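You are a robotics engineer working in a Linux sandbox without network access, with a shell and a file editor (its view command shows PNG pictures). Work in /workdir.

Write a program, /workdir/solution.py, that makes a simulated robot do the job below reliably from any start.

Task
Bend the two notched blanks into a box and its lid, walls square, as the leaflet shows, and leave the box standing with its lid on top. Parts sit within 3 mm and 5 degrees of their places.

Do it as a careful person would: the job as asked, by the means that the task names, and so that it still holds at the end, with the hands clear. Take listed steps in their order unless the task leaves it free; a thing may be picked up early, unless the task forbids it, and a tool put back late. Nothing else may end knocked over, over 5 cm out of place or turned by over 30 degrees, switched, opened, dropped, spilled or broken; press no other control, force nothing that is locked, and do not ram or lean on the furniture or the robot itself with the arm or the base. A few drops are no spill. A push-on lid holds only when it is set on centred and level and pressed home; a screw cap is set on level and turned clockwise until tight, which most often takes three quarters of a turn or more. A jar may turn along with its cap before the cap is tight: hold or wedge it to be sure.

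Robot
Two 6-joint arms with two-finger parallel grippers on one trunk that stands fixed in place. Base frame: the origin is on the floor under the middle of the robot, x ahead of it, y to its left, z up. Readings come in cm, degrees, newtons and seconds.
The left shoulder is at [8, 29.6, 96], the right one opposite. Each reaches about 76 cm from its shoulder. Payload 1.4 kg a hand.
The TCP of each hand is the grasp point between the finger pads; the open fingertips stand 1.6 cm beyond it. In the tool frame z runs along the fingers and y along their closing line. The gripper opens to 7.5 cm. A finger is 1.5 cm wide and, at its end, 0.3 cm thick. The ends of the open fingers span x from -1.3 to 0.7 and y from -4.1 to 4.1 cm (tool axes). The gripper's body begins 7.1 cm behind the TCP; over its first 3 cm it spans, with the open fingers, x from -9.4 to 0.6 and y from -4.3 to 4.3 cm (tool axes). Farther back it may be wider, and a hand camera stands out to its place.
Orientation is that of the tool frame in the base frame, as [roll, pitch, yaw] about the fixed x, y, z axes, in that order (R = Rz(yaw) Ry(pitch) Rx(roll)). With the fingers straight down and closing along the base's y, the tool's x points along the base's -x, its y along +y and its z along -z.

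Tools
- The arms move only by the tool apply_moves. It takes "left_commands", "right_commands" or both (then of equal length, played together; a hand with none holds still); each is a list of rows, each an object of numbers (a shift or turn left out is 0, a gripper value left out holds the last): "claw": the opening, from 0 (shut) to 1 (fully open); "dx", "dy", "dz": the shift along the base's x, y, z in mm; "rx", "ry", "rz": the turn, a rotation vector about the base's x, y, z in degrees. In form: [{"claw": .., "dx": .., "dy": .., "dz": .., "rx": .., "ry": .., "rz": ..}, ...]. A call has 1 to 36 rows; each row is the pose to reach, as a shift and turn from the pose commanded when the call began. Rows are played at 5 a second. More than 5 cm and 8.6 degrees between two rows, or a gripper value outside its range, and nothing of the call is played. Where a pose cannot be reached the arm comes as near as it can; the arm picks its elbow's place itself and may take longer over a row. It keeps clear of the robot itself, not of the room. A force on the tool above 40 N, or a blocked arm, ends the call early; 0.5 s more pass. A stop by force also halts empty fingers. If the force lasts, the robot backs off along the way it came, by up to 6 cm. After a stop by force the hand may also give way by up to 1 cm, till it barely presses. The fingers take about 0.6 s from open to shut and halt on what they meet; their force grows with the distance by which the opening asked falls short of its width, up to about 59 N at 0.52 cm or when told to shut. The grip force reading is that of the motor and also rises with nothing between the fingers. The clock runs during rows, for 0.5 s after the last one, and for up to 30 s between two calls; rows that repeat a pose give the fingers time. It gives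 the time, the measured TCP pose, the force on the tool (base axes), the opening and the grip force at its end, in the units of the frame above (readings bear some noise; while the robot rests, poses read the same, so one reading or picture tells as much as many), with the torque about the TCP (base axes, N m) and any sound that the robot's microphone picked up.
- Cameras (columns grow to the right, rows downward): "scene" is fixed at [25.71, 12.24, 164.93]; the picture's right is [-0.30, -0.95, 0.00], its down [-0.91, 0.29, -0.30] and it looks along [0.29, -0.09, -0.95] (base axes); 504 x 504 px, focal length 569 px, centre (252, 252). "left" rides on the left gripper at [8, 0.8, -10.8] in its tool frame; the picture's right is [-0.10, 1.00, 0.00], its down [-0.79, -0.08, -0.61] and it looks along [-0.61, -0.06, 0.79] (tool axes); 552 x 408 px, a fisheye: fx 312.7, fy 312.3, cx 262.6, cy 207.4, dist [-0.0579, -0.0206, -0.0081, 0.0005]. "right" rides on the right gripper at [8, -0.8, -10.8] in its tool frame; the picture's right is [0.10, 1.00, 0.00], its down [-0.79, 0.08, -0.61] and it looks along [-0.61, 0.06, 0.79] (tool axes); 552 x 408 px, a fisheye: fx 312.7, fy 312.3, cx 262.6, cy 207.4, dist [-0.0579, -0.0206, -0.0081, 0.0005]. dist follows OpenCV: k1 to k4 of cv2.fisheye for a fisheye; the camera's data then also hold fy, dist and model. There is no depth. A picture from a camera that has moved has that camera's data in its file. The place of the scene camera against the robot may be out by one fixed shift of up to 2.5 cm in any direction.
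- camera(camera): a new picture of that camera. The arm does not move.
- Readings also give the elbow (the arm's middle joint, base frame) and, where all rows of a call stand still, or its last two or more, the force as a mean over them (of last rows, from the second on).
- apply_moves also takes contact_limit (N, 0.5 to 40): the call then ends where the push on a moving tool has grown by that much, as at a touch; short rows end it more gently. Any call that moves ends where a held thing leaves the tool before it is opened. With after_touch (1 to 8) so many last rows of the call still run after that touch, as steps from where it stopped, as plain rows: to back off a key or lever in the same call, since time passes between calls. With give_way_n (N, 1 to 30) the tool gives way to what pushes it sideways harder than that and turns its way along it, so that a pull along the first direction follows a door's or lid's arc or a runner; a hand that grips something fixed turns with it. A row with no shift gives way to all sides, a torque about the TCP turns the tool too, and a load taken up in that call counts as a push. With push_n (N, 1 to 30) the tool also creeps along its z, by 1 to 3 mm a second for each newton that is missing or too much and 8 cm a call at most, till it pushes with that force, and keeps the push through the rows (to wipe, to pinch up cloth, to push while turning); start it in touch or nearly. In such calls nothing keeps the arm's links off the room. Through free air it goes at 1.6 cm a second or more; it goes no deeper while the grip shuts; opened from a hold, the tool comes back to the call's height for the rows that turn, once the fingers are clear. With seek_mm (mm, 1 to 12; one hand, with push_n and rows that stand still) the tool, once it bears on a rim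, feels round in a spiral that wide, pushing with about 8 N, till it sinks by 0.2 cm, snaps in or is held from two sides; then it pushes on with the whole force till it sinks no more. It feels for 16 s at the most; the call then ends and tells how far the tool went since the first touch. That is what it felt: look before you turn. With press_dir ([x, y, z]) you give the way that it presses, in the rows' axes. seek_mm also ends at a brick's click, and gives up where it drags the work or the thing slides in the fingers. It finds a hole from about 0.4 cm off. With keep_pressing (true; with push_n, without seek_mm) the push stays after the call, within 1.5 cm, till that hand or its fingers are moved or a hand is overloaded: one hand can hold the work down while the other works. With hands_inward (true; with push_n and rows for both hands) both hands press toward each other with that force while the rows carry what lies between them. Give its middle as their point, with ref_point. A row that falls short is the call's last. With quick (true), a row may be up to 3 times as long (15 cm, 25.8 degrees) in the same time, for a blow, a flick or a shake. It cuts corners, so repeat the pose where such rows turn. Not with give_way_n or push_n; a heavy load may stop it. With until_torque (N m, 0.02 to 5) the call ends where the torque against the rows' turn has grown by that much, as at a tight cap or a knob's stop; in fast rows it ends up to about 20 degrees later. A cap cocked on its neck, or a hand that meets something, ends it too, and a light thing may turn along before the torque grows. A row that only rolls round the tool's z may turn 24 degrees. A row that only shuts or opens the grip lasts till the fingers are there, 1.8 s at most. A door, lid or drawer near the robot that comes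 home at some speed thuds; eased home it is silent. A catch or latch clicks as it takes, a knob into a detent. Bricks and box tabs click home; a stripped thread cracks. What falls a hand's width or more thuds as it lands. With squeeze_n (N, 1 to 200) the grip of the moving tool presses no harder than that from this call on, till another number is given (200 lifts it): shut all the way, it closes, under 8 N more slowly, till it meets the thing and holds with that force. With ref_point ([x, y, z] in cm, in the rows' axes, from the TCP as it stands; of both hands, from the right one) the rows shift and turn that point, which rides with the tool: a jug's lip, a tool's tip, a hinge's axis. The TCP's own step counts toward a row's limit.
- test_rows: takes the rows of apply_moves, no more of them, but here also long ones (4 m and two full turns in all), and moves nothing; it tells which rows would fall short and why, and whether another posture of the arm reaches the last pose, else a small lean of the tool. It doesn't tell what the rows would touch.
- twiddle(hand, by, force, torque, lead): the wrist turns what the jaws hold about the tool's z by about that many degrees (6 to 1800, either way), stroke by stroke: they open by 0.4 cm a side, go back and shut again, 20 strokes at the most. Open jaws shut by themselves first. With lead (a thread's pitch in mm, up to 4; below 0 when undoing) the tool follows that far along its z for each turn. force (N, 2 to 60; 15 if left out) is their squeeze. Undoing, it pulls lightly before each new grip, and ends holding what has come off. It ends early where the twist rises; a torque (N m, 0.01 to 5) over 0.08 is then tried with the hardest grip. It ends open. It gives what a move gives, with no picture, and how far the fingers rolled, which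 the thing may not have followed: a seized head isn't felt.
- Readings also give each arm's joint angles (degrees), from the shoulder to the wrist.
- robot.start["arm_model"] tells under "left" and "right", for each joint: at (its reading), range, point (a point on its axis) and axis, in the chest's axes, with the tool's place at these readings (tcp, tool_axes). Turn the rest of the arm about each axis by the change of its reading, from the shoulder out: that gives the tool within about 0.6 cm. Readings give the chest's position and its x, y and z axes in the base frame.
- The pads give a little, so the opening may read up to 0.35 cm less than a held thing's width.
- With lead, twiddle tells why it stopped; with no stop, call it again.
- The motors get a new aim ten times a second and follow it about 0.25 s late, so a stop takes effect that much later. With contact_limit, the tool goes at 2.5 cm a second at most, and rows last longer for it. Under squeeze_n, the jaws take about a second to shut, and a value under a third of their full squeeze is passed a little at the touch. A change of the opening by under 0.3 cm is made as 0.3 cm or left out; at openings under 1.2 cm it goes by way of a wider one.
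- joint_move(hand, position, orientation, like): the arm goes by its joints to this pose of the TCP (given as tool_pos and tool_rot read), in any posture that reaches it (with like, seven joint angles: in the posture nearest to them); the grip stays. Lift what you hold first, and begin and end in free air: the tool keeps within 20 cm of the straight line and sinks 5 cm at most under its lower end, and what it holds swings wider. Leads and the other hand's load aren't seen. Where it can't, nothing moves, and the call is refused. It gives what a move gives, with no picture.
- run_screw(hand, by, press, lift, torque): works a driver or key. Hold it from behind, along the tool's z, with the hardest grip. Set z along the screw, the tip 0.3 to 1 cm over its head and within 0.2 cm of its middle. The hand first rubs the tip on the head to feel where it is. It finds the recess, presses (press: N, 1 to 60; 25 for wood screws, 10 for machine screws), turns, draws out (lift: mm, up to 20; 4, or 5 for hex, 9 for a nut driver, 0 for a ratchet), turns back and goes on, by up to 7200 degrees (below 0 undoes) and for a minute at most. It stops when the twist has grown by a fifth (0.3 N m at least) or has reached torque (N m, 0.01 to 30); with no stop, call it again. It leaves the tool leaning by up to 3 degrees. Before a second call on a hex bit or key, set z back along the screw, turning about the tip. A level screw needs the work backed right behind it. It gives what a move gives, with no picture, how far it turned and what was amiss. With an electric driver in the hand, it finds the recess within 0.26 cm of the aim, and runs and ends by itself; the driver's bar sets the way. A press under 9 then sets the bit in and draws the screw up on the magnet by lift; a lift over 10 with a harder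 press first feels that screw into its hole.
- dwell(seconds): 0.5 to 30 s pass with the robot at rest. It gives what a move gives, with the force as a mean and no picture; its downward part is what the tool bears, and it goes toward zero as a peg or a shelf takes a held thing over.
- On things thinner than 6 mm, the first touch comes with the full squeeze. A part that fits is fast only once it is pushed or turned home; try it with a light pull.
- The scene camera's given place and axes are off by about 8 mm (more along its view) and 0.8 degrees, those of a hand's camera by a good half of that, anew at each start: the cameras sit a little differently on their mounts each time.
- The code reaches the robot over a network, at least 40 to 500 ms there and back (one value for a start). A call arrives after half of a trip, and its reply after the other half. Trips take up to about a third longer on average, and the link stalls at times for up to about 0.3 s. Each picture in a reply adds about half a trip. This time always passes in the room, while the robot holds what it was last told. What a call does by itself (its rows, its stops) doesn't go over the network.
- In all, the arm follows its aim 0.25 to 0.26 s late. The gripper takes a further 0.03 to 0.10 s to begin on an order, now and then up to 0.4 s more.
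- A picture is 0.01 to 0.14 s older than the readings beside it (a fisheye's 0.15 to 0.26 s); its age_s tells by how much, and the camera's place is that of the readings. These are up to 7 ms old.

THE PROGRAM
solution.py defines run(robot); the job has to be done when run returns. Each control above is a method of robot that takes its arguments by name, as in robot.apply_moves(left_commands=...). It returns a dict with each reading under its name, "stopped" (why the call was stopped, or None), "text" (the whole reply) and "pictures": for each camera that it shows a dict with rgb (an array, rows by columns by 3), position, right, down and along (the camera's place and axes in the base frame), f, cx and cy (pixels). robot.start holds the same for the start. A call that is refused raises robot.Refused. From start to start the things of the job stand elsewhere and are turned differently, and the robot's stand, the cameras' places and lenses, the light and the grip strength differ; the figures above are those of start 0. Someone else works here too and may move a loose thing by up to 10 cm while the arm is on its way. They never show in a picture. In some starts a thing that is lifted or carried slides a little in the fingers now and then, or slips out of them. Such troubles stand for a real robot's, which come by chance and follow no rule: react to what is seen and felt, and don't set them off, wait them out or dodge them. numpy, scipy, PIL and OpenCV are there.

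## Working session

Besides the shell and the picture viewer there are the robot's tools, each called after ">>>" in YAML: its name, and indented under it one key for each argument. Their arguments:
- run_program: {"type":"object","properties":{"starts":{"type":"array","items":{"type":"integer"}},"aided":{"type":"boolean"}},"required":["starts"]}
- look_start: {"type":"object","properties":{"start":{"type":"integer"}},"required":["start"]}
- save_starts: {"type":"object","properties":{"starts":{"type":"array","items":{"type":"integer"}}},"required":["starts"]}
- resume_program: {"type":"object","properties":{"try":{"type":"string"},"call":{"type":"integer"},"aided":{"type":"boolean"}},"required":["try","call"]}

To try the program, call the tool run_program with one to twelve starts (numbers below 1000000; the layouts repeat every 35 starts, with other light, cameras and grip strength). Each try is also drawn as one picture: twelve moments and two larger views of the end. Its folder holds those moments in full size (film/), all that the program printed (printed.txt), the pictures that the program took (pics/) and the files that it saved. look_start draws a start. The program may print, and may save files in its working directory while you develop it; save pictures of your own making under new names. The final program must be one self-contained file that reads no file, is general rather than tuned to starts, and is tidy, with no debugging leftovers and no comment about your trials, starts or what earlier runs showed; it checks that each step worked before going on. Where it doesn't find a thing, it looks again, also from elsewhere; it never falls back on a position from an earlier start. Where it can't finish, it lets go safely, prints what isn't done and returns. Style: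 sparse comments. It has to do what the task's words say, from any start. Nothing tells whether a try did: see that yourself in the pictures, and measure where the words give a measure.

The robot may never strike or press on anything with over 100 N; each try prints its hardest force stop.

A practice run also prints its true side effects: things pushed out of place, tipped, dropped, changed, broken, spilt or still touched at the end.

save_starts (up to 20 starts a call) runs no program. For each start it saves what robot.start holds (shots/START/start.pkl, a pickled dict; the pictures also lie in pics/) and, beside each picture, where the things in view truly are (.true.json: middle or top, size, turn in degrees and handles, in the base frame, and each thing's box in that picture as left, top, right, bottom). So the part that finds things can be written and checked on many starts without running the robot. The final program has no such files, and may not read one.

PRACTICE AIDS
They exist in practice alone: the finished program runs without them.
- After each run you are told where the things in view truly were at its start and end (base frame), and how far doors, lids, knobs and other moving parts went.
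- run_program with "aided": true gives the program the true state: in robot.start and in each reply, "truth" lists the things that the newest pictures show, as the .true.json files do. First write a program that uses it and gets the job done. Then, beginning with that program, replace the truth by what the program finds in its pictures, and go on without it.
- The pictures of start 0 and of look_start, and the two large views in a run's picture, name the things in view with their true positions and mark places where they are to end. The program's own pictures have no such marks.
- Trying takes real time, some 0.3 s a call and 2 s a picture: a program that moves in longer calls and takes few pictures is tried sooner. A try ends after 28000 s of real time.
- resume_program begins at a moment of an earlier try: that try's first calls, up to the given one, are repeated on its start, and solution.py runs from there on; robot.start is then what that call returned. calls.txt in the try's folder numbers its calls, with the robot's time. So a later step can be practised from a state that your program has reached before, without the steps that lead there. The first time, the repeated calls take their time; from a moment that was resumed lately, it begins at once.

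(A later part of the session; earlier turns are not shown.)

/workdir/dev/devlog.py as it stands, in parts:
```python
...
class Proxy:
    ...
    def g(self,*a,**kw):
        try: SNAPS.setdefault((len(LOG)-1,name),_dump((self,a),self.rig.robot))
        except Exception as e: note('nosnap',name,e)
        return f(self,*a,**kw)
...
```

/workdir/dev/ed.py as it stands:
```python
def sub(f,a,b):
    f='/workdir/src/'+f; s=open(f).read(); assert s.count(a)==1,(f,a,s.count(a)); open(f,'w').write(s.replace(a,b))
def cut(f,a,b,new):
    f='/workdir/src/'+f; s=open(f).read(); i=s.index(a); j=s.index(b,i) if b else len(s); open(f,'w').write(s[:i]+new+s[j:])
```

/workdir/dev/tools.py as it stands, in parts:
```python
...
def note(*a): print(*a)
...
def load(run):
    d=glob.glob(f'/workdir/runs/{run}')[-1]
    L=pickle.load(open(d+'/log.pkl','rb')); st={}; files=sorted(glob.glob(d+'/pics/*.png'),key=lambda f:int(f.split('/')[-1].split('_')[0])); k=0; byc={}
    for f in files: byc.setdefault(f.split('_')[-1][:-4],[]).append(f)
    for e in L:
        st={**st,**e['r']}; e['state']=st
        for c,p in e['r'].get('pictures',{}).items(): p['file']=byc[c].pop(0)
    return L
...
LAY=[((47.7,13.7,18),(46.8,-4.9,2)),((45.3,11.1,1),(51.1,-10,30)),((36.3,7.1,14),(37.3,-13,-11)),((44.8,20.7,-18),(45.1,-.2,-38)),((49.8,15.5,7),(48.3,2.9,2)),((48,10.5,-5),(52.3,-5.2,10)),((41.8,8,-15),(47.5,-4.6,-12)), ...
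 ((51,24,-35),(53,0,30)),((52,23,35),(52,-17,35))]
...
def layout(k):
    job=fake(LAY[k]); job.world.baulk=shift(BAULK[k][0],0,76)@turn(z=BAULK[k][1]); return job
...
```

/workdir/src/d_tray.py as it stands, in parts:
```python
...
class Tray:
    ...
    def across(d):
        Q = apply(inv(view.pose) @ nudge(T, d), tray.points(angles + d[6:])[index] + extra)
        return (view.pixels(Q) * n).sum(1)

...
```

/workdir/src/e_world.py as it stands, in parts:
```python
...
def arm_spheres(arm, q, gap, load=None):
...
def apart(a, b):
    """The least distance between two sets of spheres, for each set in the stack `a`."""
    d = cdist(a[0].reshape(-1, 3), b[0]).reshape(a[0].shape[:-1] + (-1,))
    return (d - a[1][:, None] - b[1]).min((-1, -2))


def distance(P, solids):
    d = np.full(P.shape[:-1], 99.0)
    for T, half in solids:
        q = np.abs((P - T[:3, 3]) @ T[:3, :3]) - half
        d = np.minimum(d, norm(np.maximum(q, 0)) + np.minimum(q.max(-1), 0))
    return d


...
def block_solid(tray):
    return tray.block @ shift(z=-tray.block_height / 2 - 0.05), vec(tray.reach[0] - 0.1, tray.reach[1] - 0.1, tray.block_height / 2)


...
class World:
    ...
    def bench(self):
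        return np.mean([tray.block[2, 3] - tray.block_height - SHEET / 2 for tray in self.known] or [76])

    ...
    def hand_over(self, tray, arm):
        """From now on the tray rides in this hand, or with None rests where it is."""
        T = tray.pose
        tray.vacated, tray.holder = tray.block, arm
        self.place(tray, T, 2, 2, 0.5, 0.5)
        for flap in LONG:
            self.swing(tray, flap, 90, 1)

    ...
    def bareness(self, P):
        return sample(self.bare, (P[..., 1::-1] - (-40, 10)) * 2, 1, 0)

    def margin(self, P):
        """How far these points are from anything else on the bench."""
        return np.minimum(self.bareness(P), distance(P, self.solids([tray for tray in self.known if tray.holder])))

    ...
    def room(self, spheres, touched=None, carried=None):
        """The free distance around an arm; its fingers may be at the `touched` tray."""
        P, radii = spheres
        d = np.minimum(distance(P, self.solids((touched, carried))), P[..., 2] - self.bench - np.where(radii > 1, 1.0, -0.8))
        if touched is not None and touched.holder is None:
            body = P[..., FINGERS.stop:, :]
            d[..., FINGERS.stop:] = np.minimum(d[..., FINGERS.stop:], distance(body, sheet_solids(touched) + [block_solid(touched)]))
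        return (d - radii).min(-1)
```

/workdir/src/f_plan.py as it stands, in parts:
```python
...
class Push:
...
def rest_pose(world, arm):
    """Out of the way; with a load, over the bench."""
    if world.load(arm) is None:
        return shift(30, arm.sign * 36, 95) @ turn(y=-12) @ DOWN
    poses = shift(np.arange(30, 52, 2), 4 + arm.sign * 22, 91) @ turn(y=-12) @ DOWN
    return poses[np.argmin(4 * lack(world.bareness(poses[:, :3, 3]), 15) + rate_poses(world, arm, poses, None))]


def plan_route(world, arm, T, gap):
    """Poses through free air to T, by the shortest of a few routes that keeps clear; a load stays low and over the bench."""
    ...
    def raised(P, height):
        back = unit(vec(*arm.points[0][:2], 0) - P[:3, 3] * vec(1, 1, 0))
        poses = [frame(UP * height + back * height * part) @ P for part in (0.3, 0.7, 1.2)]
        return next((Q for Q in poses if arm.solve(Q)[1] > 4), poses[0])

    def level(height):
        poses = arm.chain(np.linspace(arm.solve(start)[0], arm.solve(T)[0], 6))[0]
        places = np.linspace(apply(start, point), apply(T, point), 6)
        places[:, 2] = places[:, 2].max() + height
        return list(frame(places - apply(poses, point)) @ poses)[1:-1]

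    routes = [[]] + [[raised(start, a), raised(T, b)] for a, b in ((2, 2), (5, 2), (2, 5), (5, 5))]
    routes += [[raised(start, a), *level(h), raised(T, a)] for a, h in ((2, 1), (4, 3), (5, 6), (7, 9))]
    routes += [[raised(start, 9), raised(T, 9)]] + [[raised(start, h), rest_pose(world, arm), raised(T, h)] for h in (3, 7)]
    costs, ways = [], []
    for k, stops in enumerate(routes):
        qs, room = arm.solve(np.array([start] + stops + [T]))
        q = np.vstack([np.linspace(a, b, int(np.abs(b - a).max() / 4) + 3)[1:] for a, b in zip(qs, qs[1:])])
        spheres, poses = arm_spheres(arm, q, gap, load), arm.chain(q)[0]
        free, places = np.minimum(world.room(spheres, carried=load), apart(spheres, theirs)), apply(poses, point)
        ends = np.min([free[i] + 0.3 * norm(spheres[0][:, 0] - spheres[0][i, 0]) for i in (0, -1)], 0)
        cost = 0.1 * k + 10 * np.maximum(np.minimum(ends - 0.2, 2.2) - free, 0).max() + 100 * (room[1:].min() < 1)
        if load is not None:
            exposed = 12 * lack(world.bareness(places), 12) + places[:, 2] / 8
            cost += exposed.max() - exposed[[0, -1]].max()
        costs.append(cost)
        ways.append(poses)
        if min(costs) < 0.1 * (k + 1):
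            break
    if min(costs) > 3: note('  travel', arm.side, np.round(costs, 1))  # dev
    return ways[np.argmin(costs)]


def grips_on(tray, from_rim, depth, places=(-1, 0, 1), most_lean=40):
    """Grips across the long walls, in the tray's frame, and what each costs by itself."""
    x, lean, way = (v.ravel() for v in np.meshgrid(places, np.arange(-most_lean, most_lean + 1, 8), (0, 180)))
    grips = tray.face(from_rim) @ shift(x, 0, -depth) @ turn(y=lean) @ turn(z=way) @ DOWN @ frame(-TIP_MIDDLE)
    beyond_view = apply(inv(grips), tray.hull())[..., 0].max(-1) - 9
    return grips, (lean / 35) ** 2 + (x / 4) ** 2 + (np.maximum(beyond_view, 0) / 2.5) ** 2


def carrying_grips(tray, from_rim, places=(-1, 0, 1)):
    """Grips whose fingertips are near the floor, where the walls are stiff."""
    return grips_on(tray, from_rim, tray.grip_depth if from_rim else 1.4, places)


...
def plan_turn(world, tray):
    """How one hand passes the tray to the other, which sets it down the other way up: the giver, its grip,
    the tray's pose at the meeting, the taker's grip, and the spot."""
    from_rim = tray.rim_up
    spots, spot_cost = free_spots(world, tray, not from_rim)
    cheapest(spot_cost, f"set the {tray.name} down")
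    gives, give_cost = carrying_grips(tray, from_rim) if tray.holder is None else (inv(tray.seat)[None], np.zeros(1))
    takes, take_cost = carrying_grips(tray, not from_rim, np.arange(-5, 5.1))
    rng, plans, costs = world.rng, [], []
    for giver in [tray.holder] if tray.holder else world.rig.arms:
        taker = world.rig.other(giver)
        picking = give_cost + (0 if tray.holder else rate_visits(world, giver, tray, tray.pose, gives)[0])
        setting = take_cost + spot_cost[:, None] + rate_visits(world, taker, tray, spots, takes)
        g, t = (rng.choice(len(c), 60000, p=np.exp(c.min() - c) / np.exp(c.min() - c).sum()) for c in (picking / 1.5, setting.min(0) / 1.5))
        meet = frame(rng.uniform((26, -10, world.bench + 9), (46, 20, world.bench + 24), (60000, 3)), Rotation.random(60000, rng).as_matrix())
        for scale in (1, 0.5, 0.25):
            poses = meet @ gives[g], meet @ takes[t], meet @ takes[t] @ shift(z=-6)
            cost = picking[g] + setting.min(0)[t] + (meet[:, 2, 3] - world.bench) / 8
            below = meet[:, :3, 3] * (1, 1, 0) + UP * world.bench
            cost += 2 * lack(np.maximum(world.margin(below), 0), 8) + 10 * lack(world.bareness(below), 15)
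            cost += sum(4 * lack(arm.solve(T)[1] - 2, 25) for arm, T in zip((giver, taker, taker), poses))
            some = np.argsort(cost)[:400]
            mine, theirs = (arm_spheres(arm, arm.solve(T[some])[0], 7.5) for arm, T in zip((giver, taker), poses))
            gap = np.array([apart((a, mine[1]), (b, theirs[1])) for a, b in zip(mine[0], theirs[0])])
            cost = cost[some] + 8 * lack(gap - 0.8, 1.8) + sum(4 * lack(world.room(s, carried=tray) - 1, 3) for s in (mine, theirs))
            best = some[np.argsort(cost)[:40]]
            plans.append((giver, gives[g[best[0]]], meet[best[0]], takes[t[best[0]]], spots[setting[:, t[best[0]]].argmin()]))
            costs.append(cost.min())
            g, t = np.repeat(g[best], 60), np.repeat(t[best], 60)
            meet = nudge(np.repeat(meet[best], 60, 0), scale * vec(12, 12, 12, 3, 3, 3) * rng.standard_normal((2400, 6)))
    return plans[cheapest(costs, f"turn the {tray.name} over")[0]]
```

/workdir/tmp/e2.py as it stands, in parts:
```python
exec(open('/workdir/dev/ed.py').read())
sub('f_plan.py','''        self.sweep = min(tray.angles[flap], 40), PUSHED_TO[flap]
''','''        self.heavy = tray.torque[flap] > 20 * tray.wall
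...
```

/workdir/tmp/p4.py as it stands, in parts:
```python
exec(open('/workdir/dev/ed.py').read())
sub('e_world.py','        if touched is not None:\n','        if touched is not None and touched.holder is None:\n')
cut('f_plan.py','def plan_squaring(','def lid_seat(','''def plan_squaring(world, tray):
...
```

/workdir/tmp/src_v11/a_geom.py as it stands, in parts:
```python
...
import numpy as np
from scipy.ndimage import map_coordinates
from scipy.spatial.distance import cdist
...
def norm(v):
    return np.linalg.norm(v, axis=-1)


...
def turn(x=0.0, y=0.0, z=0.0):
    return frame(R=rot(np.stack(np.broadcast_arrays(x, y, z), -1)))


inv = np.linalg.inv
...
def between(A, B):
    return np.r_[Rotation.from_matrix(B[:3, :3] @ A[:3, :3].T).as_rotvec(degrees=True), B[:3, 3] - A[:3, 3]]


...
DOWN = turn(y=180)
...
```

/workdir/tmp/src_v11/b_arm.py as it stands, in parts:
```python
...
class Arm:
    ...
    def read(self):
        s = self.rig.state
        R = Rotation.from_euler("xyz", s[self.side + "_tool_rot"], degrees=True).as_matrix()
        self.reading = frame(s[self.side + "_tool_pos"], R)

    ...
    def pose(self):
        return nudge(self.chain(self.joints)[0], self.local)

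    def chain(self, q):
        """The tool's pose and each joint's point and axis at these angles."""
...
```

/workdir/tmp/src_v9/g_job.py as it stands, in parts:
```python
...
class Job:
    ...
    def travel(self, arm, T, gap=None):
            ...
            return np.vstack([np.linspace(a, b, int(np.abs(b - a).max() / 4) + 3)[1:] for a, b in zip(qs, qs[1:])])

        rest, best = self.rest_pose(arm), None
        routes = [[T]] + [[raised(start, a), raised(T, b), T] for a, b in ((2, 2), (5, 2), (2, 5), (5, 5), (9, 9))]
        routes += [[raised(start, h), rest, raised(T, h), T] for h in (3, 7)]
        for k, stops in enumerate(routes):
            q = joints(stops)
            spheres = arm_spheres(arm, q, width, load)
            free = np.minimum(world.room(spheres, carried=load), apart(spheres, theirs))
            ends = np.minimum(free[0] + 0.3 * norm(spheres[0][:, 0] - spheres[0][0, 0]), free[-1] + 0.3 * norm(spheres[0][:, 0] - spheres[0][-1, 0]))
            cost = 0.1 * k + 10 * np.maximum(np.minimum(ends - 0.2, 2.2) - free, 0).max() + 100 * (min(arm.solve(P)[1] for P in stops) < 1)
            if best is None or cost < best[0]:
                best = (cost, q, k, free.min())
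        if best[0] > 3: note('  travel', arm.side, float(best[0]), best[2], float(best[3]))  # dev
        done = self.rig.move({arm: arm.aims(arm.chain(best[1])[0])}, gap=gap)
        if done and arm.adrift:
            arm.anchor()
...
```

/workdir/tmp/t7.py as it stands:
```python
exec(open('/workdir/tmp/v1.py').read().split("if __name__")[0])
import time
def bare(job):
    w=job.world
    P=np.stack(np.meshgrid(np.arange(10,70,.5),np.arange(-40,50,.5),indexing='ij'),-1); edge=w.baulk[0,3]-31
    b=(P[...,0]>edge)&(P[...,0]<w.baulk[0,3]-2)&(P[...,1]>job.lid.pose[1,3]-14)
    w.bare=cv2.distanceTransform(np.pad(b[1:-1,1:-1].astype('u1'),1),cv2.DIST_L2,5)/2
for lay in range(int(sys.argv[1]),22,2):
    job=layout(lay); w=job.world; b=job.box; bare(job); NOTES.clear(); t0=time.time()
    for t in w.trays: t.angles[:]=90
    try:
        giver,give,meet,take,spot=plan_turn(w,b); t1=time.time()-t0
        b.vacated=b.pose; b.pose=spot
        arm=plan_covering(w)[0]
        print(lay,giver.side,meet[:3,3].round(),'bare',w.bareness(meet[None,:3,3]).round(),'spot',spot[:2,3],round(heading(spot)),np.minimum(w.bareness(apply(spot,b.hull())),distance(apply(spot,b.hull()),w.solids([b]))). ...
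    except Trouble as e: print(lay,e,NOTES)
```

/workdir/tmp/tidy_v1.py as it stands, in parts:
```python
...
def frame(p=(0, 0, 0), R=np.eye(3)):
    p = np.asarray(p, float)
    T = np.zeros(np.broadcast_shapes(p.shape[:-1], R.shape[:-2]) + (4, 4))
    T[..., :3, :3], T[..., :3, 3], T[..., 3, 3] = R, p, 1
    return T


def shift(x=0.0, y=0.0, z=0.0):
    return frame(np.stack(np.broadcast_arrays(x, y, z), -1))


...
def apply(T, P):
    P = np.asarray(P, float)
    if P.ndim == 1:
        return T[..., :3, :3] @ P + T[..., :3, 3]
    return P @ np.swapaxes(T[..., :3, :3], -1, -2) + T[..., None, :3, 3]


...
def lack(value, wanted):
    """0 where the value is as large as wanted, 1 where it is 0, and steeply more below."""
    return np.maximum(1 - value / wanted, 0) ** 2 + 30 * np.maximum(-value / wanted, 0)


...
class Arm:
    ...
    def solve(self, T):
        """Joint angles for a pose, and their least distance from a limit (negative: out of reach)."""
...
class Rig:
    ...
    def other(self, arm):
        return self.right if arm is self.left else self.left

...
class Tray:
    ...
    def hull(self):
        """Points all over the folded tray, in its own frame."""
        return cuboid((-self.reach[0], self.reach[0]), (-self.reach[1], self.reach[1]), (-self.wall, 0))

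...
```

```bash
cd /workdir && cp -r src tmp/src_v12 && cat tmp/t7.py | tail -12; sed -n 1,36p dev/tools.py | grep -n "LAY\|BAULK\|def fake" | cut -c1-260; python3 - <<'E'
exec(open('/workdir/tmp/v1.py').read().split("if __name__")[0])
j=layout(0); print(j.left.limits, len(LAY))
for k in range(len(LAY)): j=layout(k); print(k,j.box.pose[:2,3],j.lid.pose[:2,3],j.world.baulk[0,3],end=' | ')
E
sed -n 1,94p src/b_arm.py | sed -n '/^class Arm/,$p'
```

```text
    P=np.stack(np.meshgrid(np.arange(10,70,.5),np.arange(-40,50,.5),indexing='ij'),-1); edge=w.baulk[0,3]-31
    b=(P[...,0]>edge)&(P[...,0]<w.baulk[0,3]-2)&(P[...,1]>job.lid.pose[1,3]-14)
    w.bare=cv2.distanceTransform(np.pad(b[1:-1,1:-1].astype('u1'),1),cv2.DIST_L2,5)/2
for lay in range(int(sys.argv[1]),22,2):
    job=layout(lay); w=job.world; b=job.box; bare(job); NOTES.clear(); t0=time.time()
    for t in w.trays: t.angles[:]=90
    try:
        giver,give,meet,take,spot=plan_turn(w,b); t1=time.time()-t0
        b.vacated=b.pose; b.pose=spot
        arm=plan_covering(w)[0]
        print(lay,giver.side,meet[:3,3].round(),'bare',w.bareness(meet[None,:3,3]).round(),'spot',spot[:2,3],round(heading(spot)),np.minimum(w.bareness(apply(spot,b.hull())),distance(apply(spot,b.hull()),w.solids([b]))).min().round(1),arm.side,[n.split()[-1] for n in NOTES],round(t1,1))
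    except Trouble as e: print(lay,e,NOTES)
25:LAY=[((47.7,13.7,18),(46.8,-4.9,2)),((45.3,11.1,1),(51.1,-10,30)),((36.3,7.1,14),(37.3,-13,-11)),((44.8,20.7,-18),(45.1,-.2,-38)),((49.8,15.5,7),(48.3,2.9,2)),((48,10.5,-5),(52.3,-5.2,10)),((41.8,8,-15),(47.5,-4.6,-12)),((51.9,5.7,-17),(47.5,-13.7,2)),((47.
27:def fake(lay,gap=2.5):
34:BAULK=[(63.0,2.5),(62.2,2.0),(51.5,1.5),(62.0,0.0),(66.4,-0.5),(69.4,0.0),(57.9,2.5),(68.4,-2.0),(65.8,-1.5),(62.2,0.0),(69.2,-1.0),(59.6,-0.5),(57.0,3.5),(62.5,0.5),(64,2.0),(58.2,-2.0),(63.2,3.0),(50,0.0),(58.7,-2.5),(56.6,-0.5),(66,0),(64,0)]
36:    job=fake(LAY[k]); job.world.baulk=shift(BAULK[k][0],0,76)@turn(z=BAULK[k][1]); return job
[[-148.  173.]
 [ -88.  118.]
 [   2.  175.]
 [ -88.   88.]
 [   2.  178.]
 [-118.  118.]] 22
0 [47.7 13.7] [46.8 -4.9] 63.0 | 1 [45.3 11.1] [ 51.1 -10. ] 62.2 | 2 [36.3  7.1] [ 37.3 -13. ] 51.5 | 3 [44.8 20.7] [45.1 -0.2] 62.0 | 4 [49.8 15.5] [48.3  2.9] 66.4 | 5 [48.  10.5] [52.3 -5.2] 69.4 | 6 [41.8  8. ] [47.5 -4.6] 57.9 | 7 [51.9  5.7] [ 47.5 -13.7] 68.4 | 8 [47.1 12. ] [47.8 -7.7] 65.8 | 9 [48. 22.] [51.9 -1.2] 62.2 | 10 [53.5  1.7] [ 45.7 -14.2] 69.2 | 11 [41.5 -0.4] [ 42.9 -14.8] 59.6 | 12 [43.8 10.4] [45. -3.] 57.0 | 13 [43.6 16.8] [44.7  3.5] 62.5 | 14 [47.8 14.6] [45.9 -8.8] 64.0 | 15 [41.4 18.3] [40.8  2.2] 58.2 | 16 [44.5  0.6] [ 44.5 -16. ] 63.2 | 17 [36.4  9.2] [ 32.1 -11.8] 50.0 | 18 [41.4 14.6] [47.5 -0.8] 58.7 | 19 [43.5 17. ] [42.6 -4.5] 56.6 | 20 [51. 24.] [53.  0.] 66.0 | 21 [52. 23.] [ 52. -17.] 64.0 | class Arm:
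    """One arm. `aim` is the commanded pose; `offsets` and `local` take readings to true poses."""

    def __init__(self, rig, side):
        self.rig, self.side = rig, side
        self.sign = 1 if side == "left" else -1
        model = rig.robot.start["arm_model"][side]
        used = norm(np.array(model["axis"])) > 0.5
        chest = frame(rig.state["chest position"], np.array(rig.state["chest axes"], float).T)
        self.zero = np.array(model["at"], float)[used]
        self.limits = np.array(model["range"], float)[used]
        self.points = apply(chest, np.array(model["point"])[used])
        self.axes = unit(np.array(model["axis"], float)[used] @ chest[:3, :3].T)
        self.read()
        self.first = self.aim = self.seen_at = self.reading
        straight = np.r_[self.zero[:4], 90, self.zero[5]]  # `solve` starts from a wrist in the arm's plane
        (self.first, self.points, self.axes), self.zero = self.chain(straight), straight
        self.offsets, self.local = np.zeros(6), np.zeros(6)
        self.mount = self.given_mount = None
        self.adrift = False

    def read(self):
        s = self.rig.state
        R = Rotation.from_euler("xyz", s[self.side + "_tool_rot"], degrees=True).as_matrix()
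        self.reading = frame(s[self.side + "_tool_pos"], R)

    @property
    def gap(self):
        return float(self.rig.state[self.side + "_finger_gap"])

    @property
    def force(self):
        s = self.rig.state
        return np.array(s.get(self.side + "_mean force", s[self.side + "_force"]), float)

    @property
    def lead(self):
        return self.solve(self.aim)[0] - self.solve(self.reading)[0]

    @property
    def joints(self):
        return self.solve(self.reading)[0] + self.offsets - FLEX * self.lead

    @property
    def pose(self):
        return nudge(self.chain(self.joints)[0], self.local)

    def chain(self, q):
        """The tool's pose and each joint's point and axis at these angles."""
        T, points, axes = frame(np.zeros(q.shape[:-1] + (3,))), [], []
        for i, (p, a) in enumerate(zip(self.points, self.axes)):
            points.append(apply(T, p))
            axes.append(T[..., :3, :3] @ a)
            R = rot(a * (q[..., i, None] - self.zero[i]))
            T = T @ frame(p - R @ p, R)
        return T @ self.first, np.stack(points, -2), np.stack(axes, -2)

    def solve(self, T):
        """Joint angles for a pose, and their least distance from a limit (negative: out of reach)."""
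        P, A = self.points, self.axes
        ahead, M = np.cross(A[1], UP), T @ inv(self.first)
        wrist = P[5] + A[5] * ((P[4] - P[5]) @ A[5])
        w = apply(M, wrist) - P[0]
        swing = np.angle((w @ ahead + 1j * (w @ A[1])) / ((wrist - P[0]) @ ahead + 1j * ((wrist - P[0]) @ A[1])))
        back = rot(UP * -np.degrees(swing)[..., None])
        R, w = back @ M[..., :3, :3], (back @ w[..., None])[..., 0]

        def flat(v):
            return v @ ahead + 1j * (v @ UP)

        pitch = -np.angle(flat(R @ A[5]) / flat(A[5]))
        yaw = (np.arcsin(np.clip(R @ A[5] @ A[1], -1, 1)) - np.arcsin(A[5] @ A[1])) * np.sign(np.cross(A[4], A[5]) @ A[1])
        rest = rot(A[4] * -np.degrees(yaw)[..., None]) @ rot(A[1] * -np.degrees(pitch)[..., None]) @ R @ A[4]
        roll = np.arctan2(rest @ np.cross(A[5], A[4]), rest @ A[4])
        upper, fore = flat(P[2] - P[1]), flat(P[3] - P[2])
        span = flat(w) - flat(wrist - P[3]) * np.exp(-1j * pitch) - flat(P[1] - P[0])
        cosine = (abs(span) ** 2 - abs(upper) ** 2 - abs(fore) ** 2) / (2 * abs(upper) * abs(fore))
        bend = np.arccos(np.clip(cosine, -1, 1))
        elbow = bend + np.angle(fore / upper)
        lift = -np.angle(span / (upper + fore * np.exp(-1j * elbow)))
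        q = self.zero + np.degrees(np.stack([swing * A[0, 2], lift, elbow, pitch - lift - elbow, yaw, roll], -1))
        q = (q + 180) % 360 - 180
        room = np.minimum(q - self.limits[:, 0], self.limits[:, 1] - q).min(-1)
        return q, np.minimum(room, np.where(cosine < 1, np.degrees(bend) - 20, -20 * cosine))
```

```bash
cd /workdir && python3 - <<'E'
exec(open('/workdir/dev/ed.py').read())
sub('e_world.py','''    def margin(self, P):''','''    def exposure(self, tray, T):
        """The harm of a slip at each of these poses: the fall, and the chance to tumble off the bench."""
        P = apply(T, tray.hull()[::3])
        fall = (P[..., 2].min(-1) + P[..., 2].mean(-1)) / 2 - self.bench
        return fall / 1.5 + 10 * lack(self.bareness(P.mean(-2)), 7 + fall)

    def margin(self, P):''')
sub('f_plan.py','''def carrying_grips(tray, from_rim, places=(-1, 0, 1)):
    """Grips whose fingertips are near the floor, where the walls are stiff."""
    return grips_on(tray, from_rim, tray.grip_depth if from_rim else 1.4, places)''','''def carrying_grips(tray, from_rim, places=(-1, 0, 1), most_lean=40):
    """Grips whose fingertips are near the floor, where the walls are stiff."""
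    return grips_on(tray, from_rim, tray.grip_depth if from_rim else 1.4, places, most_lean)''')
cut('f_plan.py','''        meet = frame(rng.uniform((26, -10''','''            best = some[np.argsort(cost)[:40]]''','''        meet = frame(rng.uniform((26, -14, 0), (56, 26, 0), (count, 3)), Rotation.random(count, rng).as_matrix())
        meet[:, 2, 3] = world.bench + 1 + 14 * rng.random(count) ** 2 - apply(meet, tray.hull()[::3])[..., 2].min(-1)
        for scale in (1, 0.7, 0.5, 0.25):
            poses = meet @ gives[g], meet @ takes[t], meet @ takes[t] @ shift(z=-6)
            cost = picking[g] + setting.min(0)[t] + sum(4 * lack(arm.solve(T)[1] - 2, 25) for arm, T in zip((giver, taker, taker), poses))
            some = np.argsort(cost)[:4000]
            P = apply(meet[some], tray.hull())
            clear = np.minimum(distance(P, solids), P[..., 2] - world.bench).min(-1)
            cost = cost[some] + world.exposure(tray, meet[some]) + 6 * lack(clear - 0.6, 1.4)
            some, cost = some[np.argsort(cost)[:500]], np.sort(cost)[:500]
            mine, theirs = (arm_spheres(arm, arm.solve(T[some])[0], 7.5) for arm, T in zip((giver, taker), poses))
            gap = np.array([apart((a, mine[1]), (b, theirs[1])) for a, b in zip(mine[0], theirs[0])])
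            cost = cost + 8 * lack(gap - 0.8, 1.8) + sum(4 * lack(world.room(s, carried=tray) - 0.6, 2) for s in (mine, theirs))
''')
sub('f_plan.py','''    rng, plans, costs = world.rng, [], []
    for giver in''','''    rng, count, plans, costs = world.rng, 150000, [], []
    solids = world.solids([tray]) + [block_solid(tray)]
    for giver in''')
sub('f_plan.py','rng.choice(len(c), 60000,','rng.choice(len(c), count,')
E
cat > tmp/t11.py <<'E'
exec(open('/workdir/tmp/v1.py').read().split("if __name__")[0])
exec(open('/workdir/tmp/t7.py').read().split("\nfor ")[0].split('\n',1)[1])
for lay in range(int(sys.argv[1]),22,2):
    job=layout(lay); w=job.world; b=job.box; bare(job); NOTES.clear(); t0=time.time()
    for t in w.trays: t.angles[:]=90
    try:
        giver,give,meet,take,spot=plan_turn(w,b); t1=time.time()-t0; P=apply(meet,b.hull()); tk=job.rig.other(giver)
        ln=lambda g:round(float(np.degrees(np.arcsin(g[0,2]))))
        print(lay,giver.side,P.mean(0).round(),'low',round(P[:,2].min()-76,1),'up',meet[2,:3].round(1),'bare',w.bareness(P.mean(0)[None]).round(),'leans',ln(give),ln(take),round(take[0,3]),'room',round(float(giver.solve(meet@give)[1])),round(float(tk.solve(meet@take)[1])),'spot',spot[:2,3],NOTES[-1].split()[-1],round(t1,1))
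    except Trouble as e: print(lay,e,NOTES)
E
dev/build.sh; (python3 tmp/t11.py 0 > tmp/o1.txt 2>&1 & python3 tmp/t11.py 1 > tmp/o2.txt 2>&1; wait); cat tmp/o1.txt tmp/o2.txt | cut -c1-170;  cp tmp/tidy_v1.py /tmp/keep.py
```

```text
0 right [45.  0. 87.] low 3.7 up [-0.7  0.7 -0.2] bare [13.] leans 40 8 4 room 22 31 spot [46. 26.] 9.23 4.5
2 right [34. -6. 86.] low 2.4 up [-0.9  0.4  0.1] bare [14.] leans 32 24 -4 room 30 33 spot [34. 22.] 9.07 5.3
4 left [53. 21. 86.] low 5.6 up [-0.3 -1.   0. ] bare [11.] leans 16 24 -5 room 23 20 spot [46. -6.] 13.22 4.1
6 left [41. 24. 85.] low 1.8 up [-1.  -0.1 -0.1] bare [14.] leans 32 8 -3 room 27 38 spot [34. -6.] 8.59 5.0
8 right [50. -4. 85.] low 1.9 up [-0.7  0.7 -0.3] bare [14.] leans 40 8 4 room 29 48 spot [48. 24.] 10.05 4.5
10 left [56. 18. 83.] low 1.8 up [-0.5 -0.9  0. ] bare [11.] leans 40 40 -6 room 19 19 spot [52. 14.] 12.05 4.5
12 right [42.  1. 87.] low 3.5 up [-0.7  0.7 -0.2] bare [13.] leans 40 8 4 room 22 26 spot [40. 22.] 8.76 4.9
14 left [50. 20. 84.] low 1.9 up [-0.5 -0.9  0.1] bare [12.] leans 24 40 -6 room 16 20 spot [44.  2.] 11.89 4.2
16 right [43. -4. 86.] low 2.0 up [-0.9  0.2  0.4] bare [11.] leans 16 32 -4 room 28 29 spot [42. 16.] 9.12 4.7
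18 left [44. 23. 85.] low 1.8 up [-1.  -0.2 -0. ] bare [13.] leans 32 8 -3 room 28 45 spot [34. -2.] 9.33 4.5
20 left [51. 20. 86.] low 6.3 up [-0.1 -1.   0. ] bare [13.] leans 8 24 -4 room 16 23 spot [46. 10.] 10.54 4.0
1 right [47. -4. 86.] low 2.5 up [-0.9  0.4 -0.1] bare [13.] leans 40 0 -4 room 28 23 spot [44. -2.] 9.30 4.9
3 left [45.  8. 86.] low 2.2 up [-0.9 -0.3  0.1] bare [14.] leans 24 16 -4 room 26 32 spot [42. 12.] 10.18 4.0
5 right [50. -1. 87.] low 3.2 up [-0.8  0.6 -0.2] bare [12.] leans 40 8 4 room 21 47 spot [50. 30.] 11.01 4.2
7 left [53. 20. 85.] low 4.8 up [-0.2 -1.   0. ] bare [14.] leans 40 24 -5 room 26 19 spot [52. -4.] 11.84 4.6
9 left [44.  6. 86.] low 2.9 up [-0.9 -0.3 -0.4] bare [13.] leans 40 8 4 room 15 53 spot [38.  0.] 10.34 4.5
11 right [45.  7. 87.] low 3.8 up [-0.8  0.6 -0.2] bare [13.] leans 40 8 4 room 22 34 spot [42. 16.] 9.79 5.0
13 left [48.  8. 85.] low 3.1 up [-0.5 -0.9  0.1] bare [13.] leans 24 40 -6 room 15 18 spot [40. 30.] 14.87 4.1
15 left [43. 28. 85.] low 1.9 up [-1.  -0.1  0.2] bare [14.] leans 16 16 -5 room 25 28 spot [36. -6.] 14.05 3.9
17 right [32. 18. 85.] low 2.0 up [-1.  -0.  -0.1] bare [13.] leans 24 32 2 room 45 39 spot [34. 22.] 7.41 5.1
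19 left [43.  8. 85.] low 1.9 up [-1.  0.  0.] bare [12.] leans 32 32 -5 room 32 53 spot [38.  8.] 10.55 4.7
21 left [45.  6. 86.] low 2.3 up [-0.9 -0.3  0.3] bare [12.] leans 8 24 -4 room 24 28 spot [44.  0.] 6.95 4.9
```

```bash
cd /workdir && python3 - <<'E'
exec(open('/workdir/dev/ed.py').read())
cut('f_plan.py','''    def level(height):''','''    costs, ways = [], []''','''    def level(count):
        poses = arm.chain(np.linspace(arm.solve(start)[0], arm.solve(T)[0], count))[0]
        places = np.linspace(apply(start, point), apply(T, point), count)
        places[:, 2] = places[:, 2].max()
        return (frame(places - apply(poses, point)) @ poses)[1:-1]

    routes = [[]] + [[raised(start, a), raised(T, b)] for a, b in ((2, 2), (5, 2), (2, 5), (5, 5))]
    routes += [[raised(start, a), *shift(z=h) @ level(6), raised(T, a)] for a, h in ((2, 1), (4, 3), (5, 6), (7, 9))]
    routes += [[raised(start, 9), raised(T, 9)]] + [[raised(start, h), rest_pose(world, arm), raised(T, h)] for h in (3, 7)]
    wanted = 2.2 if load is None else 1.6
    if load is not None and norm(between(start, T)) > 15:
        poses = shift(z=np.arange(-8, 12, 0.7))[:, None] @ level(12)
        q, room = arm.solve(poses)
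        lowest = ((world.room(arm_spheres(arm, q, gap, load), carried=load) > wanted + 0.2) & (room > 4)).argmax(0)
        routes[1:1] = [list(poses[maximum_filter1d(lowest, width), range(10)]) for width in (1, 3)]
''')
sub('f_plan.py','''        free, places = np.minimum(world.room(spheres, carried=load), apart(spheres, theirs)), apply(poses, point)''','''        free = np.minimum(world.room(spheres, carried=load), apart(spheres, theirs))''')
sub('f_plan.py','np.minimum(ends - 0.2, 2.2)','np.minimum(ends - 0.2, wanted)')
sub('f_plan.py','''            exposed = 12 * lack(world.bareness(places), 12) + places[:, 2] / 8
            cost += exposed.max() - exposed[[0, -1]].max()
''','''            exposed = world.exposure(load, poses @ load.seat)
            cost += (exposed.max() + exposed.mean()) / 2 - exposed[[0, -1]].min()
''')
sub('f_plan.py','''    if min(costs) > 3: note('  travel', arm.side, np.round(costs, 1))  # dev''','''    if min(costs) > 3 or load: note('  travel', arm.side, np.round(costs, 1), *([] if load is None else [(apply(ways[np.argmin(costs)] @ load.seat, load.hull())[::4, :, 2].min(-1) - world.bench).round()]))  # dev''')
sub('a_geom.py','from scipy.ndimage import map_coordinates','from scipy.ndimage import map_coordinates, maximum_filter1d')
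sub('f_plan.py','''    poses = shift(np.arange(30, 52, 2), 4 + arm.sign * 22, 91) @ turn(y=-12) @ DOWN''','''    poses = shift(np.arange(30, 52, 2), 4 + arm.sign * 22, 87) @ turn(y=-12) @ DOWN''')
cut('f_plan.py','''            poses = meet @ gives[g], meet @ takes[t], meet @ takes[t] @ shift(z=-6)''','''            some = np.argsort(cost)[:4000]''','''            out = shift(z=(tray.wall + 1.5) * (1 - 2 * from_rim))
            arms, poses = (giver, taker, giver, taker), (meet @ gives[g], meet @ takes[t], meet @ out @ gives[g], meet @ inv(out) @ takes[t])
            cost = picking[g] + setting.min(0)[t] + sum(3 * lack(arm.solve(T)[1] - 2, 25) for arm, T in zip(arms, poses))
''')
cut('f_plan.py','''            mine, theirs = (arm_spheres(arm, arm.solve(T[some])[0], 7.5) for arm, T in zip((giver, taker), poses))''','''            best = some[np.argsort(cost)[:40]]''','''            mine, theirs, *outside = (arm_spheres(arm, arm.solve(T[some])[0], 7.5) for arm, T in zip(arms, poses))
            gap = np.array([apart((a, mine[1]), (b, theirs[1])) for a, b in zip(mine[0], theirs[0])])
            cost = cost + 8 * lack(gap - 0.8, 1.8) + sum(4 * lack(world.room(s, carried=tray) - 0.6, 2) for s in (mine, theirs, *outside))
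''')
sub('f_plan.py','''def carrying_grips(tray, from_rim, places=(-1, 0, 1), most_lean=40):''','''def carrying_grips(tray, from_rim, places=(-1, 0, 1)):''')
sub('f_plan.py','''else 1.4, places, most_lean)''','''else 1.4, places)''')
sub('f_plan.py','''        for scale in (1, 0.7, 0.5, 0.25):
            out = shift(z=(tray.wall + 1.5) * (1 - 2 * from_rim))
''','''        for scale in (1, 0.7, 0.5, 0.25):
''')
sub('f_plan.py','''    solids = world.solids([tray]) + [block_solid(tray)]
''','''    solids, out = world.solids([tray]) + [block_solid(tray)], shift(z=(tray.wall + 1.5) * (1 - 2 * from_rim))
''')
E
sed -n 27,33p dev/tools.py | cut -c1-250
cat > tmp/t11.py <<'E'
exec(open('/workdir/tmp/v1.py').read().split("if __name__")[0])
exec(open('/workdir/tmp/t7.py').read().split("\nfor ")[0].split('\n',1)[1])
def put(arm,T): arm.reading=arm.aim=T
def route(w,arm,T):
    way=plan_route(w,arm,T,5.4); t=w.load(arm); P=apply(way@t.seat,t.hull()); c=[float(x) for x in NOTES[-1].split('[')[2].split(']')[0].split()]
    sp=arm_spheres(arm,arm.solve(way)[0],5.4,t)
    return f"k{np.argmin(c)} c{min(c):.1f} low {P[:,:,2].min(1).max()-76:.0f} mid {P[:,:,2].mean(1).max()-76:.0f} bare {w.bareness(P.mean(1)).min():.0f} free {w.room(sp,carried=t).min():.1f} n{len(way)}"
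for lay in range(int(sys.argv[1]),22,2):
    job=layout(lay); w=job.world; b=job.box; bare(job); NOTES.clear(); t0=time.time()
    for t in w.trays: t.angles[:]=90
    for a in job.rig.arms: put(a,rest_pose(w,a))
    try:
        giver,give,meet,take,spot=plan_turn(w,b); t1=time.time()-t0; P=apply(meet,b.hull()); tk=job.rig.other(giver); c=NOTES[-1].split()[-1]
        put(giver,b.pose@give); w.hand_over(b,giver); put(giver,shift(z=5.2)@giver.pose)
        r1=route(w,giver,meet@give); put(giver,meet@give); put(tk,meet@take); w.hand_over(b,tk); put(giver,rest_pose(w,giver))
        r2=route(w,tk,shift(z=2.5)@spot@take)
        print(lay,giver.side[0],P.mean(0).round(),'low',round(P[:,2].min()-76,1),c,'|',r1,'|',r2)
    except Trouble as e: print(lay,e,NOTES)
E
dev/build.sh; (python3 tmp/t11.py 0 > tmp/o1.txt 2>&1 & python3 tmp/t11.py 1 > tmp/o2.txt 2>&1; wait); cat tmp/o1.txt tmp/o2.txt | cut -c1-170
```

```text
def fake(lay,gap=2.5):
    class R: Refused=KeyError; start=pickle.load(open('/workdir/shots/14/start.pkl','rb'))
    job=Job(R); w=job.world
    for t,p in zip(w.trays,lay): t.pose=shift(p[0],p[1],76+t.block_height)@turn(z=p[2]); pass
    w.baulk=shift(max(t.pose[0,3]+11 for t in w.trays)+gap,0,76)
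    for a in job.rig.arms: a.mount=a.given_mount=inv(a.reading)@View(R.start['pictures'][a.side]).pose
    return job
0 r [48.  5. 85.] low 2.0 9.38 | k1 c1.8 low 7 mid 11 bare 13 free 1.5 n33 | k1 c4.4 low 7 mid 15 bare 13 free 1.6 n46
2 l [36. -8. 86.] low 2.1 9.09 | k1 c2.5 low 7 mid 13 bare 13 free -1.2 n44 | k1 c4.2 low 7 mid 14 bare 13 free 1.6 n37
4 l [51. 25. 85.] low 3.5 13.03 | k1 c1.1 low 7 mid 10 bare 13 free 1.5 n42 | k2 c2.3 low 8 mid 13 bare 6 free 1.7 n36
6 l [42. 22. 86.] low 2.1 8.69 | k1 c0.8 low 6 mid 10 bare 14 free 1.3 n34 | k2 c4.9 low 8 mid 15 bare 8 free 0.3 n45
8 r [49. -2. 86.] low 4.3 10.71 | k1 c0.5 low 7 mid 11 bare 13 free 1.4 n48 | k1 c4.4 low 7 mid 14 bare 13 free 0.3 n44
10 r [50. -6. 86.] low 2.4 11.27 | k1 c1.5 low 7 mid 12 bare 12 free 1.4 n33 | k9 c14.1 low 14 mid 18 bare 9 free 1.2 n46
12 r [45. 22. 84.] low 1.8 10.33 | k1 c2.9 low 7 mid 11 bare 10 free -1.2 n34 | k1 c1.0 low 2 mid 8 bare 10 free 1.8 n42
14 l [50. 20. 85.] low 2.3 11.51 | k1 c2.0 low 7 mid 11 bare 12 free 1.4 n44 | k1 c2.9 low 7 mid 11 bare 7 free 0.5 n55
16 r [46. -6. 87.] low 3.0 9.64 | k1 c0.9 low 7 mid 11 bare 13 free 1.5 n33 | k2 c6.0 low 8 mid 15 bare 10 free 1.8 n49
18 l [40. 24. 87.] low 3.2 12.24 | k1 c0.3 low 7 mid 11 bare 12 free 1.5 n34 | k2 c4.9 low 7 mid 15 bare 7 free 0.3 n44
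20 l [50. 10. 87.] low 5.9 11.83 | k1 c1.4 low 7 mid 12 bare 13 free -0.5 n53 | k1 c2.2 low 6 mid 11 bare 11 free 1.8 n44
1 r [46. -3. 87.] low 3.4 9.59 | k1 c0.3 low 7 mid 11 bare 14 free 1.4 n33 | k1 c1.8 low 3 mid 11 bare 13 free 1.4 n47
3 l [49.  3. 85.] low 2.0 10.32 | k1 c1.1 low 7 mid 11 bare 11 free -1.1 n40 | k1 c3.3 low 5 mid 12 bare 11 free 1.8 n47
5 r [53. -4. 87.] low 6.5 11.53 | k1 c0.2 low 7 mid 11 bare 10 free 1.3 n45 | k1 c4.6 low 7 mid 15 bare 14 free 1.6 n49
7 l [54. 15. 84.] low 2.7 12.01 | k1 c1.8 low 7 mid 10 bare 12 free 1.5 n40 | k1 c3.8 low 7 mid 12 bare 12 free 0.9 n36
9 l [46.  6. 88.] low 4.5 10.83 | k1 c1.1 low 7 mid 12 bare 13 free 1.3 n42 | k1 c2.4 low 5 mid 12 bare 7 free 1.7 n41
11 l [45. 23. 85.] low 2.6 10.20 | k1 c0.7 low 7 mid 9 bare 13 free 1.3 n45 | k1 c1.1 low 2 mid 9 bare 13 free 1.8 n33
13 l [52. 22. 84.] low 1.9 14.46 | k1 c1.8 low 7 mid 11 bare 9 free 1.5 n38 | k1 c1.5 low 5 mid 8 bare 9 free 1.8 n44
15 l [44. 24. 85.] low 3.2 15.17 | k1 c1.5 low 7 mid 11 bare 12 free 1.4 n48 | k6 c4.9 low 8 mid 14 bare 5 free 1.9 n30
17 r [31. 20. 85.] low 1.9 7.54 | k1 c3.1 low 7 mid 14 bare 12 free 1.4 n42 | k1 c1.3 low 2 mid 10 bare 12 free 1.8 n34
19 l [37. 24. 86.] low 2.4 10.12 | k1 c1.1 low 7 mid 11 bare 11 free 1.5 n35 | k9 c9.8 low 14 mid 18 bare 10 free 1.6 n42
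21 l [45. 10. 87.] low 3.1 7.73 | k1 c2.3 low 7 mid 14 bare 10 free 0.0 n34 | k1 c1.7 low 3 mid 10 bare 11 free 1.9 n45
```

```bash
cd /workdir && python3 - <<'E'
exec(open('/workdir/dev/ed.py').read())
cut('f_plan.py','''    def level(count):''','''    routes = [[]] +''','''    def level(count, lag=0.0):
        """The hand turns as its joints would, that much later than it moves across."""
        turned, moved = (np.clip(np.linspace(-max(s * lag, 0), 1 + max(-s * lag, 0), count), 0, 1)[1:-1, None] for s in (1, -1))
        poses = arm.chain((1 - turned) * arm.solve(start)[0] + turned * arm.solve(T)[0])[0]
        places = (1 - moved) * apply(start, point) + moved * apply(T, point)
        places[:, 2] = max(apply(start, point)[2], apply(T, point)[2])
        return frame(places - apply(poses, point)) @ poses

''')
cut('f_plan.py','''    if load is not None and norm(between(start, T)) > 15:''','''    costs, ways = [], []''','''    for lag in (0, -0.8, 0.8) if load is not None and norm(between(start, T)) > 15 else ():
        poses = shift(z=np.arange(-8, 12, 0.7))[:, None] @ level(14, lag)
        q, room = arm.solve(poses)
        lowest = ((world.room(arm_spheres(arm, q, gap, load), carried=load) > wanted + 0.2) & (room > 4)).argmax(0)
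        routes += [list(poses[maximum_filter1d(lowest, width), range(12)]) for width in (1, 3)]
''')
sub('f_plan.py','''        cost = 0.1 * k + 10 *''','''        cost = 0.1 * min(k, 9) + 10 *''')
sub('e_world.py','''        d = np.minimum(distance(P, self.solids((touched, carried))),''','''        solids = self.solids((touched, carried)) + ([] if carried is None else [block_solid(carried)])
        d = np.minimum(distance(P, solids),''')
sub('f_plan.py','''            cost = picking[g] + setting.min(0)[t] + sum(3 * lack(arm.solve(T)[1] - 2, 25) for arm, T in zip(arms, poses))
            some = np.argsort(cost)[:4000]
            P = apply(meet[some], tray.hull())
            clear = np.minimum(distance(P, solids), P[..., 2] - world.bench).min(-1)
            cost = cost[some] + world.exposure(tray, meet[some]) + 6 * lack(clear - 0.6, 1.4)
''','''            cost = picking[g] + sum(3 * lack(arm.solve(T)[1] - 2, 25) for arm, T in zip(arms, poses))
            some = np.argsort(cost + setting.min(0)[t])[:5000]
            P = apply(meet[some], tray.hull())
            clear = np.minimum(distance(P, solids), P[..., 2] - world.bench).min(-1)
            cost = cost[some] + onward(meet[some], t[some]).min(0) + world.exposure(tray, meet[some]) + 6 * lack(clear - 0.6, 1.4)
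''')
sub('f_plan.py','''        g, t = (rng.choice(len(c), count,''','''
        def onward(meet, t):
            return setting[:, t] + cdist(spots[:, :2, 3], meet[:, :2, 3]) / 7

        g, t = (rng.choice(len(c), count,''')
sub('f_plan.py','spots[setting[:, t[best[0]]].argmin()]','spots[onward(meet[best], t[best])[:, 0].argmin()]')
E
dev/build.sh; (python3 tmp/t11.py 0 > tmp/o1.txt 2>&1 & python3 tmp/t11.py 1 > tmp/o2.txt 2>&1; wait); cat tmp/o1.txt tmp/o2.txt | cut -c1-170
```

```text
0 r [46. 25. 86.] low 3.6 13.20 | k12 c2.0 low 7 mid 11 bare 13 free 1.6 n39 | k12 c2.2 low 3 mid 10 bare 14 free 1.9 n39
2 l [35. -5. 87.] low 3.0 13.96 | k16 c0.9 low 7 mid 11 bare 13 free 1.6 n47 | k14 c3.8 low 6 mid 12 bare 11 free 1.7 n47
4 l [48.  8. 88.] low 5.0 16.73 | k16 c2.3 low 7 mid 13 bare 12 free 1.6 n42 | k12 c3.0 low 6 mid 13 bare 5 free 1.8 n51
6 r [42. 22. 85.] low 2.1 9.73 | k12 c2.7 low 7 mid 11 bare 14 free 1.5 n40 | k14 c1.7 low 2 mid 9 bare 14 free 1.8 n40
8 r [47. 25. 85.] low 1.9 11.62 | k12 c3.1 low 7 mid 12 bare 12 free 1.4 n41 | k14 c1.7 low 2 mid 9 bare 12 free 1.8 n47
10 l [55. 12. 85.] low 3.2 13.50 | k17 c1.5 low 7 mid 9 bare 13 free 1.5 n50 | k12 c1.8 low 3 mid 9 bare 13 free 1.8 n40
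12 r [39. 24. 86.] low 2.7 12.22 | k12 c2.4 low 7 mid 12 bare 11 free 1.4 n39 | k14 c2.1 low 3 mid 10 bare 13 free 1.8 n45
14 l [48. 11. 88.] low 6.3 14.38 | k16 c2.2 low 7 mid 12 bare 14 free 1.4 n47 | k12 c3.8 low 7 mid 14 bare 7 free 1.6 n51
16 l [49. 22. 86.] low 3.7 12.03 | k12 c0.9 low 7 mid 10 bare 12 free 1.4 n51 | k0 c1.4 low 4 mid 9 bare 12 free 1.7 n25
18 l [41.  1. 89.] low 5.1 13.72 | k16 c1.9 low 7 mid 13 bare 14 free 1.6 n42 | k12 c3.2 low 6 mid 13 bare 7 free 1.7 n48
20 l [47.  8. 85.] low 2.9 13.12 | k17 c1.2 low 7 mid 9 bare 11 free 1.7 n53 | k0 c1.1 low 3 mid 9 bare 11 free 1.7 n28
1 r [46. -6. 88.] low 4.0 10.60 | k12 c1.1 low 7 mid 12 bare 14 free 1.6 n39 | k12 c2.5 low 3 mid 11 bare 13 free 1.8 n49
3 l [41. 11. 85.] low 1.8 12.38 | k16 c2.1 low 7 mid 11 bare 10 free 1.5 n44 | k16 c4.0 low 4 mid 12 bare 10 free 1.7 n50
5 r [51. 22. 86.] low 3.5 14.37 | k12 c2.6 low 7 mid 11 bare 10 free 1.5 n39 | k12 c1.9 low 3 mid 9 bare 13 free 1.8 n39
7 l [54. 10. 86.] low 3.7 14.96 | k16 c1.7 low 7 mid 10 bare 12 free 1.7 n47 | k16 c4.3 low 7 mid 13 bare 12 free 1.8 n45
9 l [44. -3. 89.] low 5.2 12.34 | k12 c1.7 low 7 mid 13 bare 13 free 1.4 n39 | k12 c3.3 low 5 mid 13 bare 7 free 1.7 n50
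11 r [39. 21. 87.] low 4.0 11.75 | k12 c1.8 low 8 mid 12 bare 11 free 1.8 n39 | k14 c2.9 low 4 mid 11 bare 10 free 1.7 n56
13 l [44. 25. 86.] low 3.4 15.44 | k17 c1.3 low 7 mid 10 bare 12 free 1.7 n46 | k12 c2.0 low 3 mid 9 bare 9 free 1.8 n41
15 l [45. 20. 86.] low 4.1 19.47 | k12 c2.0 low 7 mid 11 bare 11 free 1.5 n48 | k16 c2.7 low 5 mid 10 bare 5 free 1.8 n54
17 r [32. 19. 86.] low 2.1 8.36 | k13 c4.5 low 8 mid 15 bare 12 free 1.9 n45 | k12 c2.2 low 2 mid 10 bare 13 free 1.9 n43
19 l [39.  8. 86.] low 2.2 12.41 | k16 c1.9 low 7 mid 11 bare 12 free 1.6 n42 | k14 c2.1 low 2 mid 10 bare 12 free 1.9 n50
21 l [46. -1. 88.] low 4.6 9.93 | k12 c1.2 low 7 mid 12 bare 10 free 1.4 n39 | k16 c2.9 low 4 mid 11 bare 10 free 1.9 n56
```

>>> run_program:
  starts: [23]
  aided: true

```text
start 23: the program ran to its end; ended at 1170 s after 659 calls; force stops 0; side effects: none; picture: runs/083_start23/film.png
truly, at the start (base frame, cm): 
truly, at the end (base frame, cm): narrow lid blank middle [55.2, 9.5, 79.7], turned 14.0 degrees; square steel offcut middle [46.6, -44.7, 76.2], turned 174.0 degrees; square steel offcut middle [46.3, -47.2, 76.1], turned 104.0 degrees; square steel offcut middle [46.5, -50.4, 76.3], turned 118.0 degrees; square steel offcut middle [49.7, -46.1, 76.2], turned 148.0 degrees; box forming block middle [48.5, 19.8, 78.2], turned 12.0 degrees; square steel offcut middle [52.9, -44.0, 76.3], turned 160.0 degrees; square steel offcut middle [45.5, -54.7, 76.1], turned 143.0 degrees; square steel offcut middle [51.5, -48.5, 76.0], turned 111.0 degrees; square steel offcut middle [54.7, -45.8, 76.2], turned 137.0 degrees; square steel offcut middle [49.8, -54.1, 76.3], turned 154.0 degrees; square steel offcut middle [52.7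, -51.7, 76.3], turned 178.0 degrees; square steel offcut middle [54.6, -52.1, 76.1], turned 129.0 degrees; square steel offcut middle [45.8, -60.8, 76.0], turned 142.0 degrees; square steel offcut middle [51.3, -58.4, 76.2], turned 147.0 degrees; second end lid flap middle [48.2, 7.7, 78.6], turned to 90.1 degrees (shut 0.0, open 90.0)
truly, parts that move: second long lid flap turns from 0 (shut) to 90 (open) degrees: 0 at the start, 0 to 90.8 on the way, 90.8 at the end; first long lid flap turns from 0 (shut) to 90 (open) degrees: 0 at the start, 0 to 92 on the way, 91.7 at the end; second end lid flap turns from 0 (shut) to 90 (open) degrees: 0 at the start, 0 to 90.1 on the way, 90.1 at the end; first end lid flap turns from 0 (shut) to 90 (open) degrees: 0 at the start, 0 to 90.3 on the way, 90.3 at the end; first long box flap turns from 0 (shut) to 90 (open) degrees: 90.6 at the start, 90.6 to 91.7 on the way, 91.7 at the end; second end box flap turns from 0 (shut) to 90 (open) degrees: 90.7 at the start, 90.7 to 90.7 on the way, 90.7 at the end; second long box flap turns from 0 (shut) to 90 (open) degrees: 90.5 at the start, 90.5 to 91.6 on the way, 91.6 at the end; first end box flap turns from 0 (shut) to 90 (open) degrees: 90.4 at the start, 90.4 to 90.4 on the way, 90.4 at the end
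Done: the box stands with its lid on.
```

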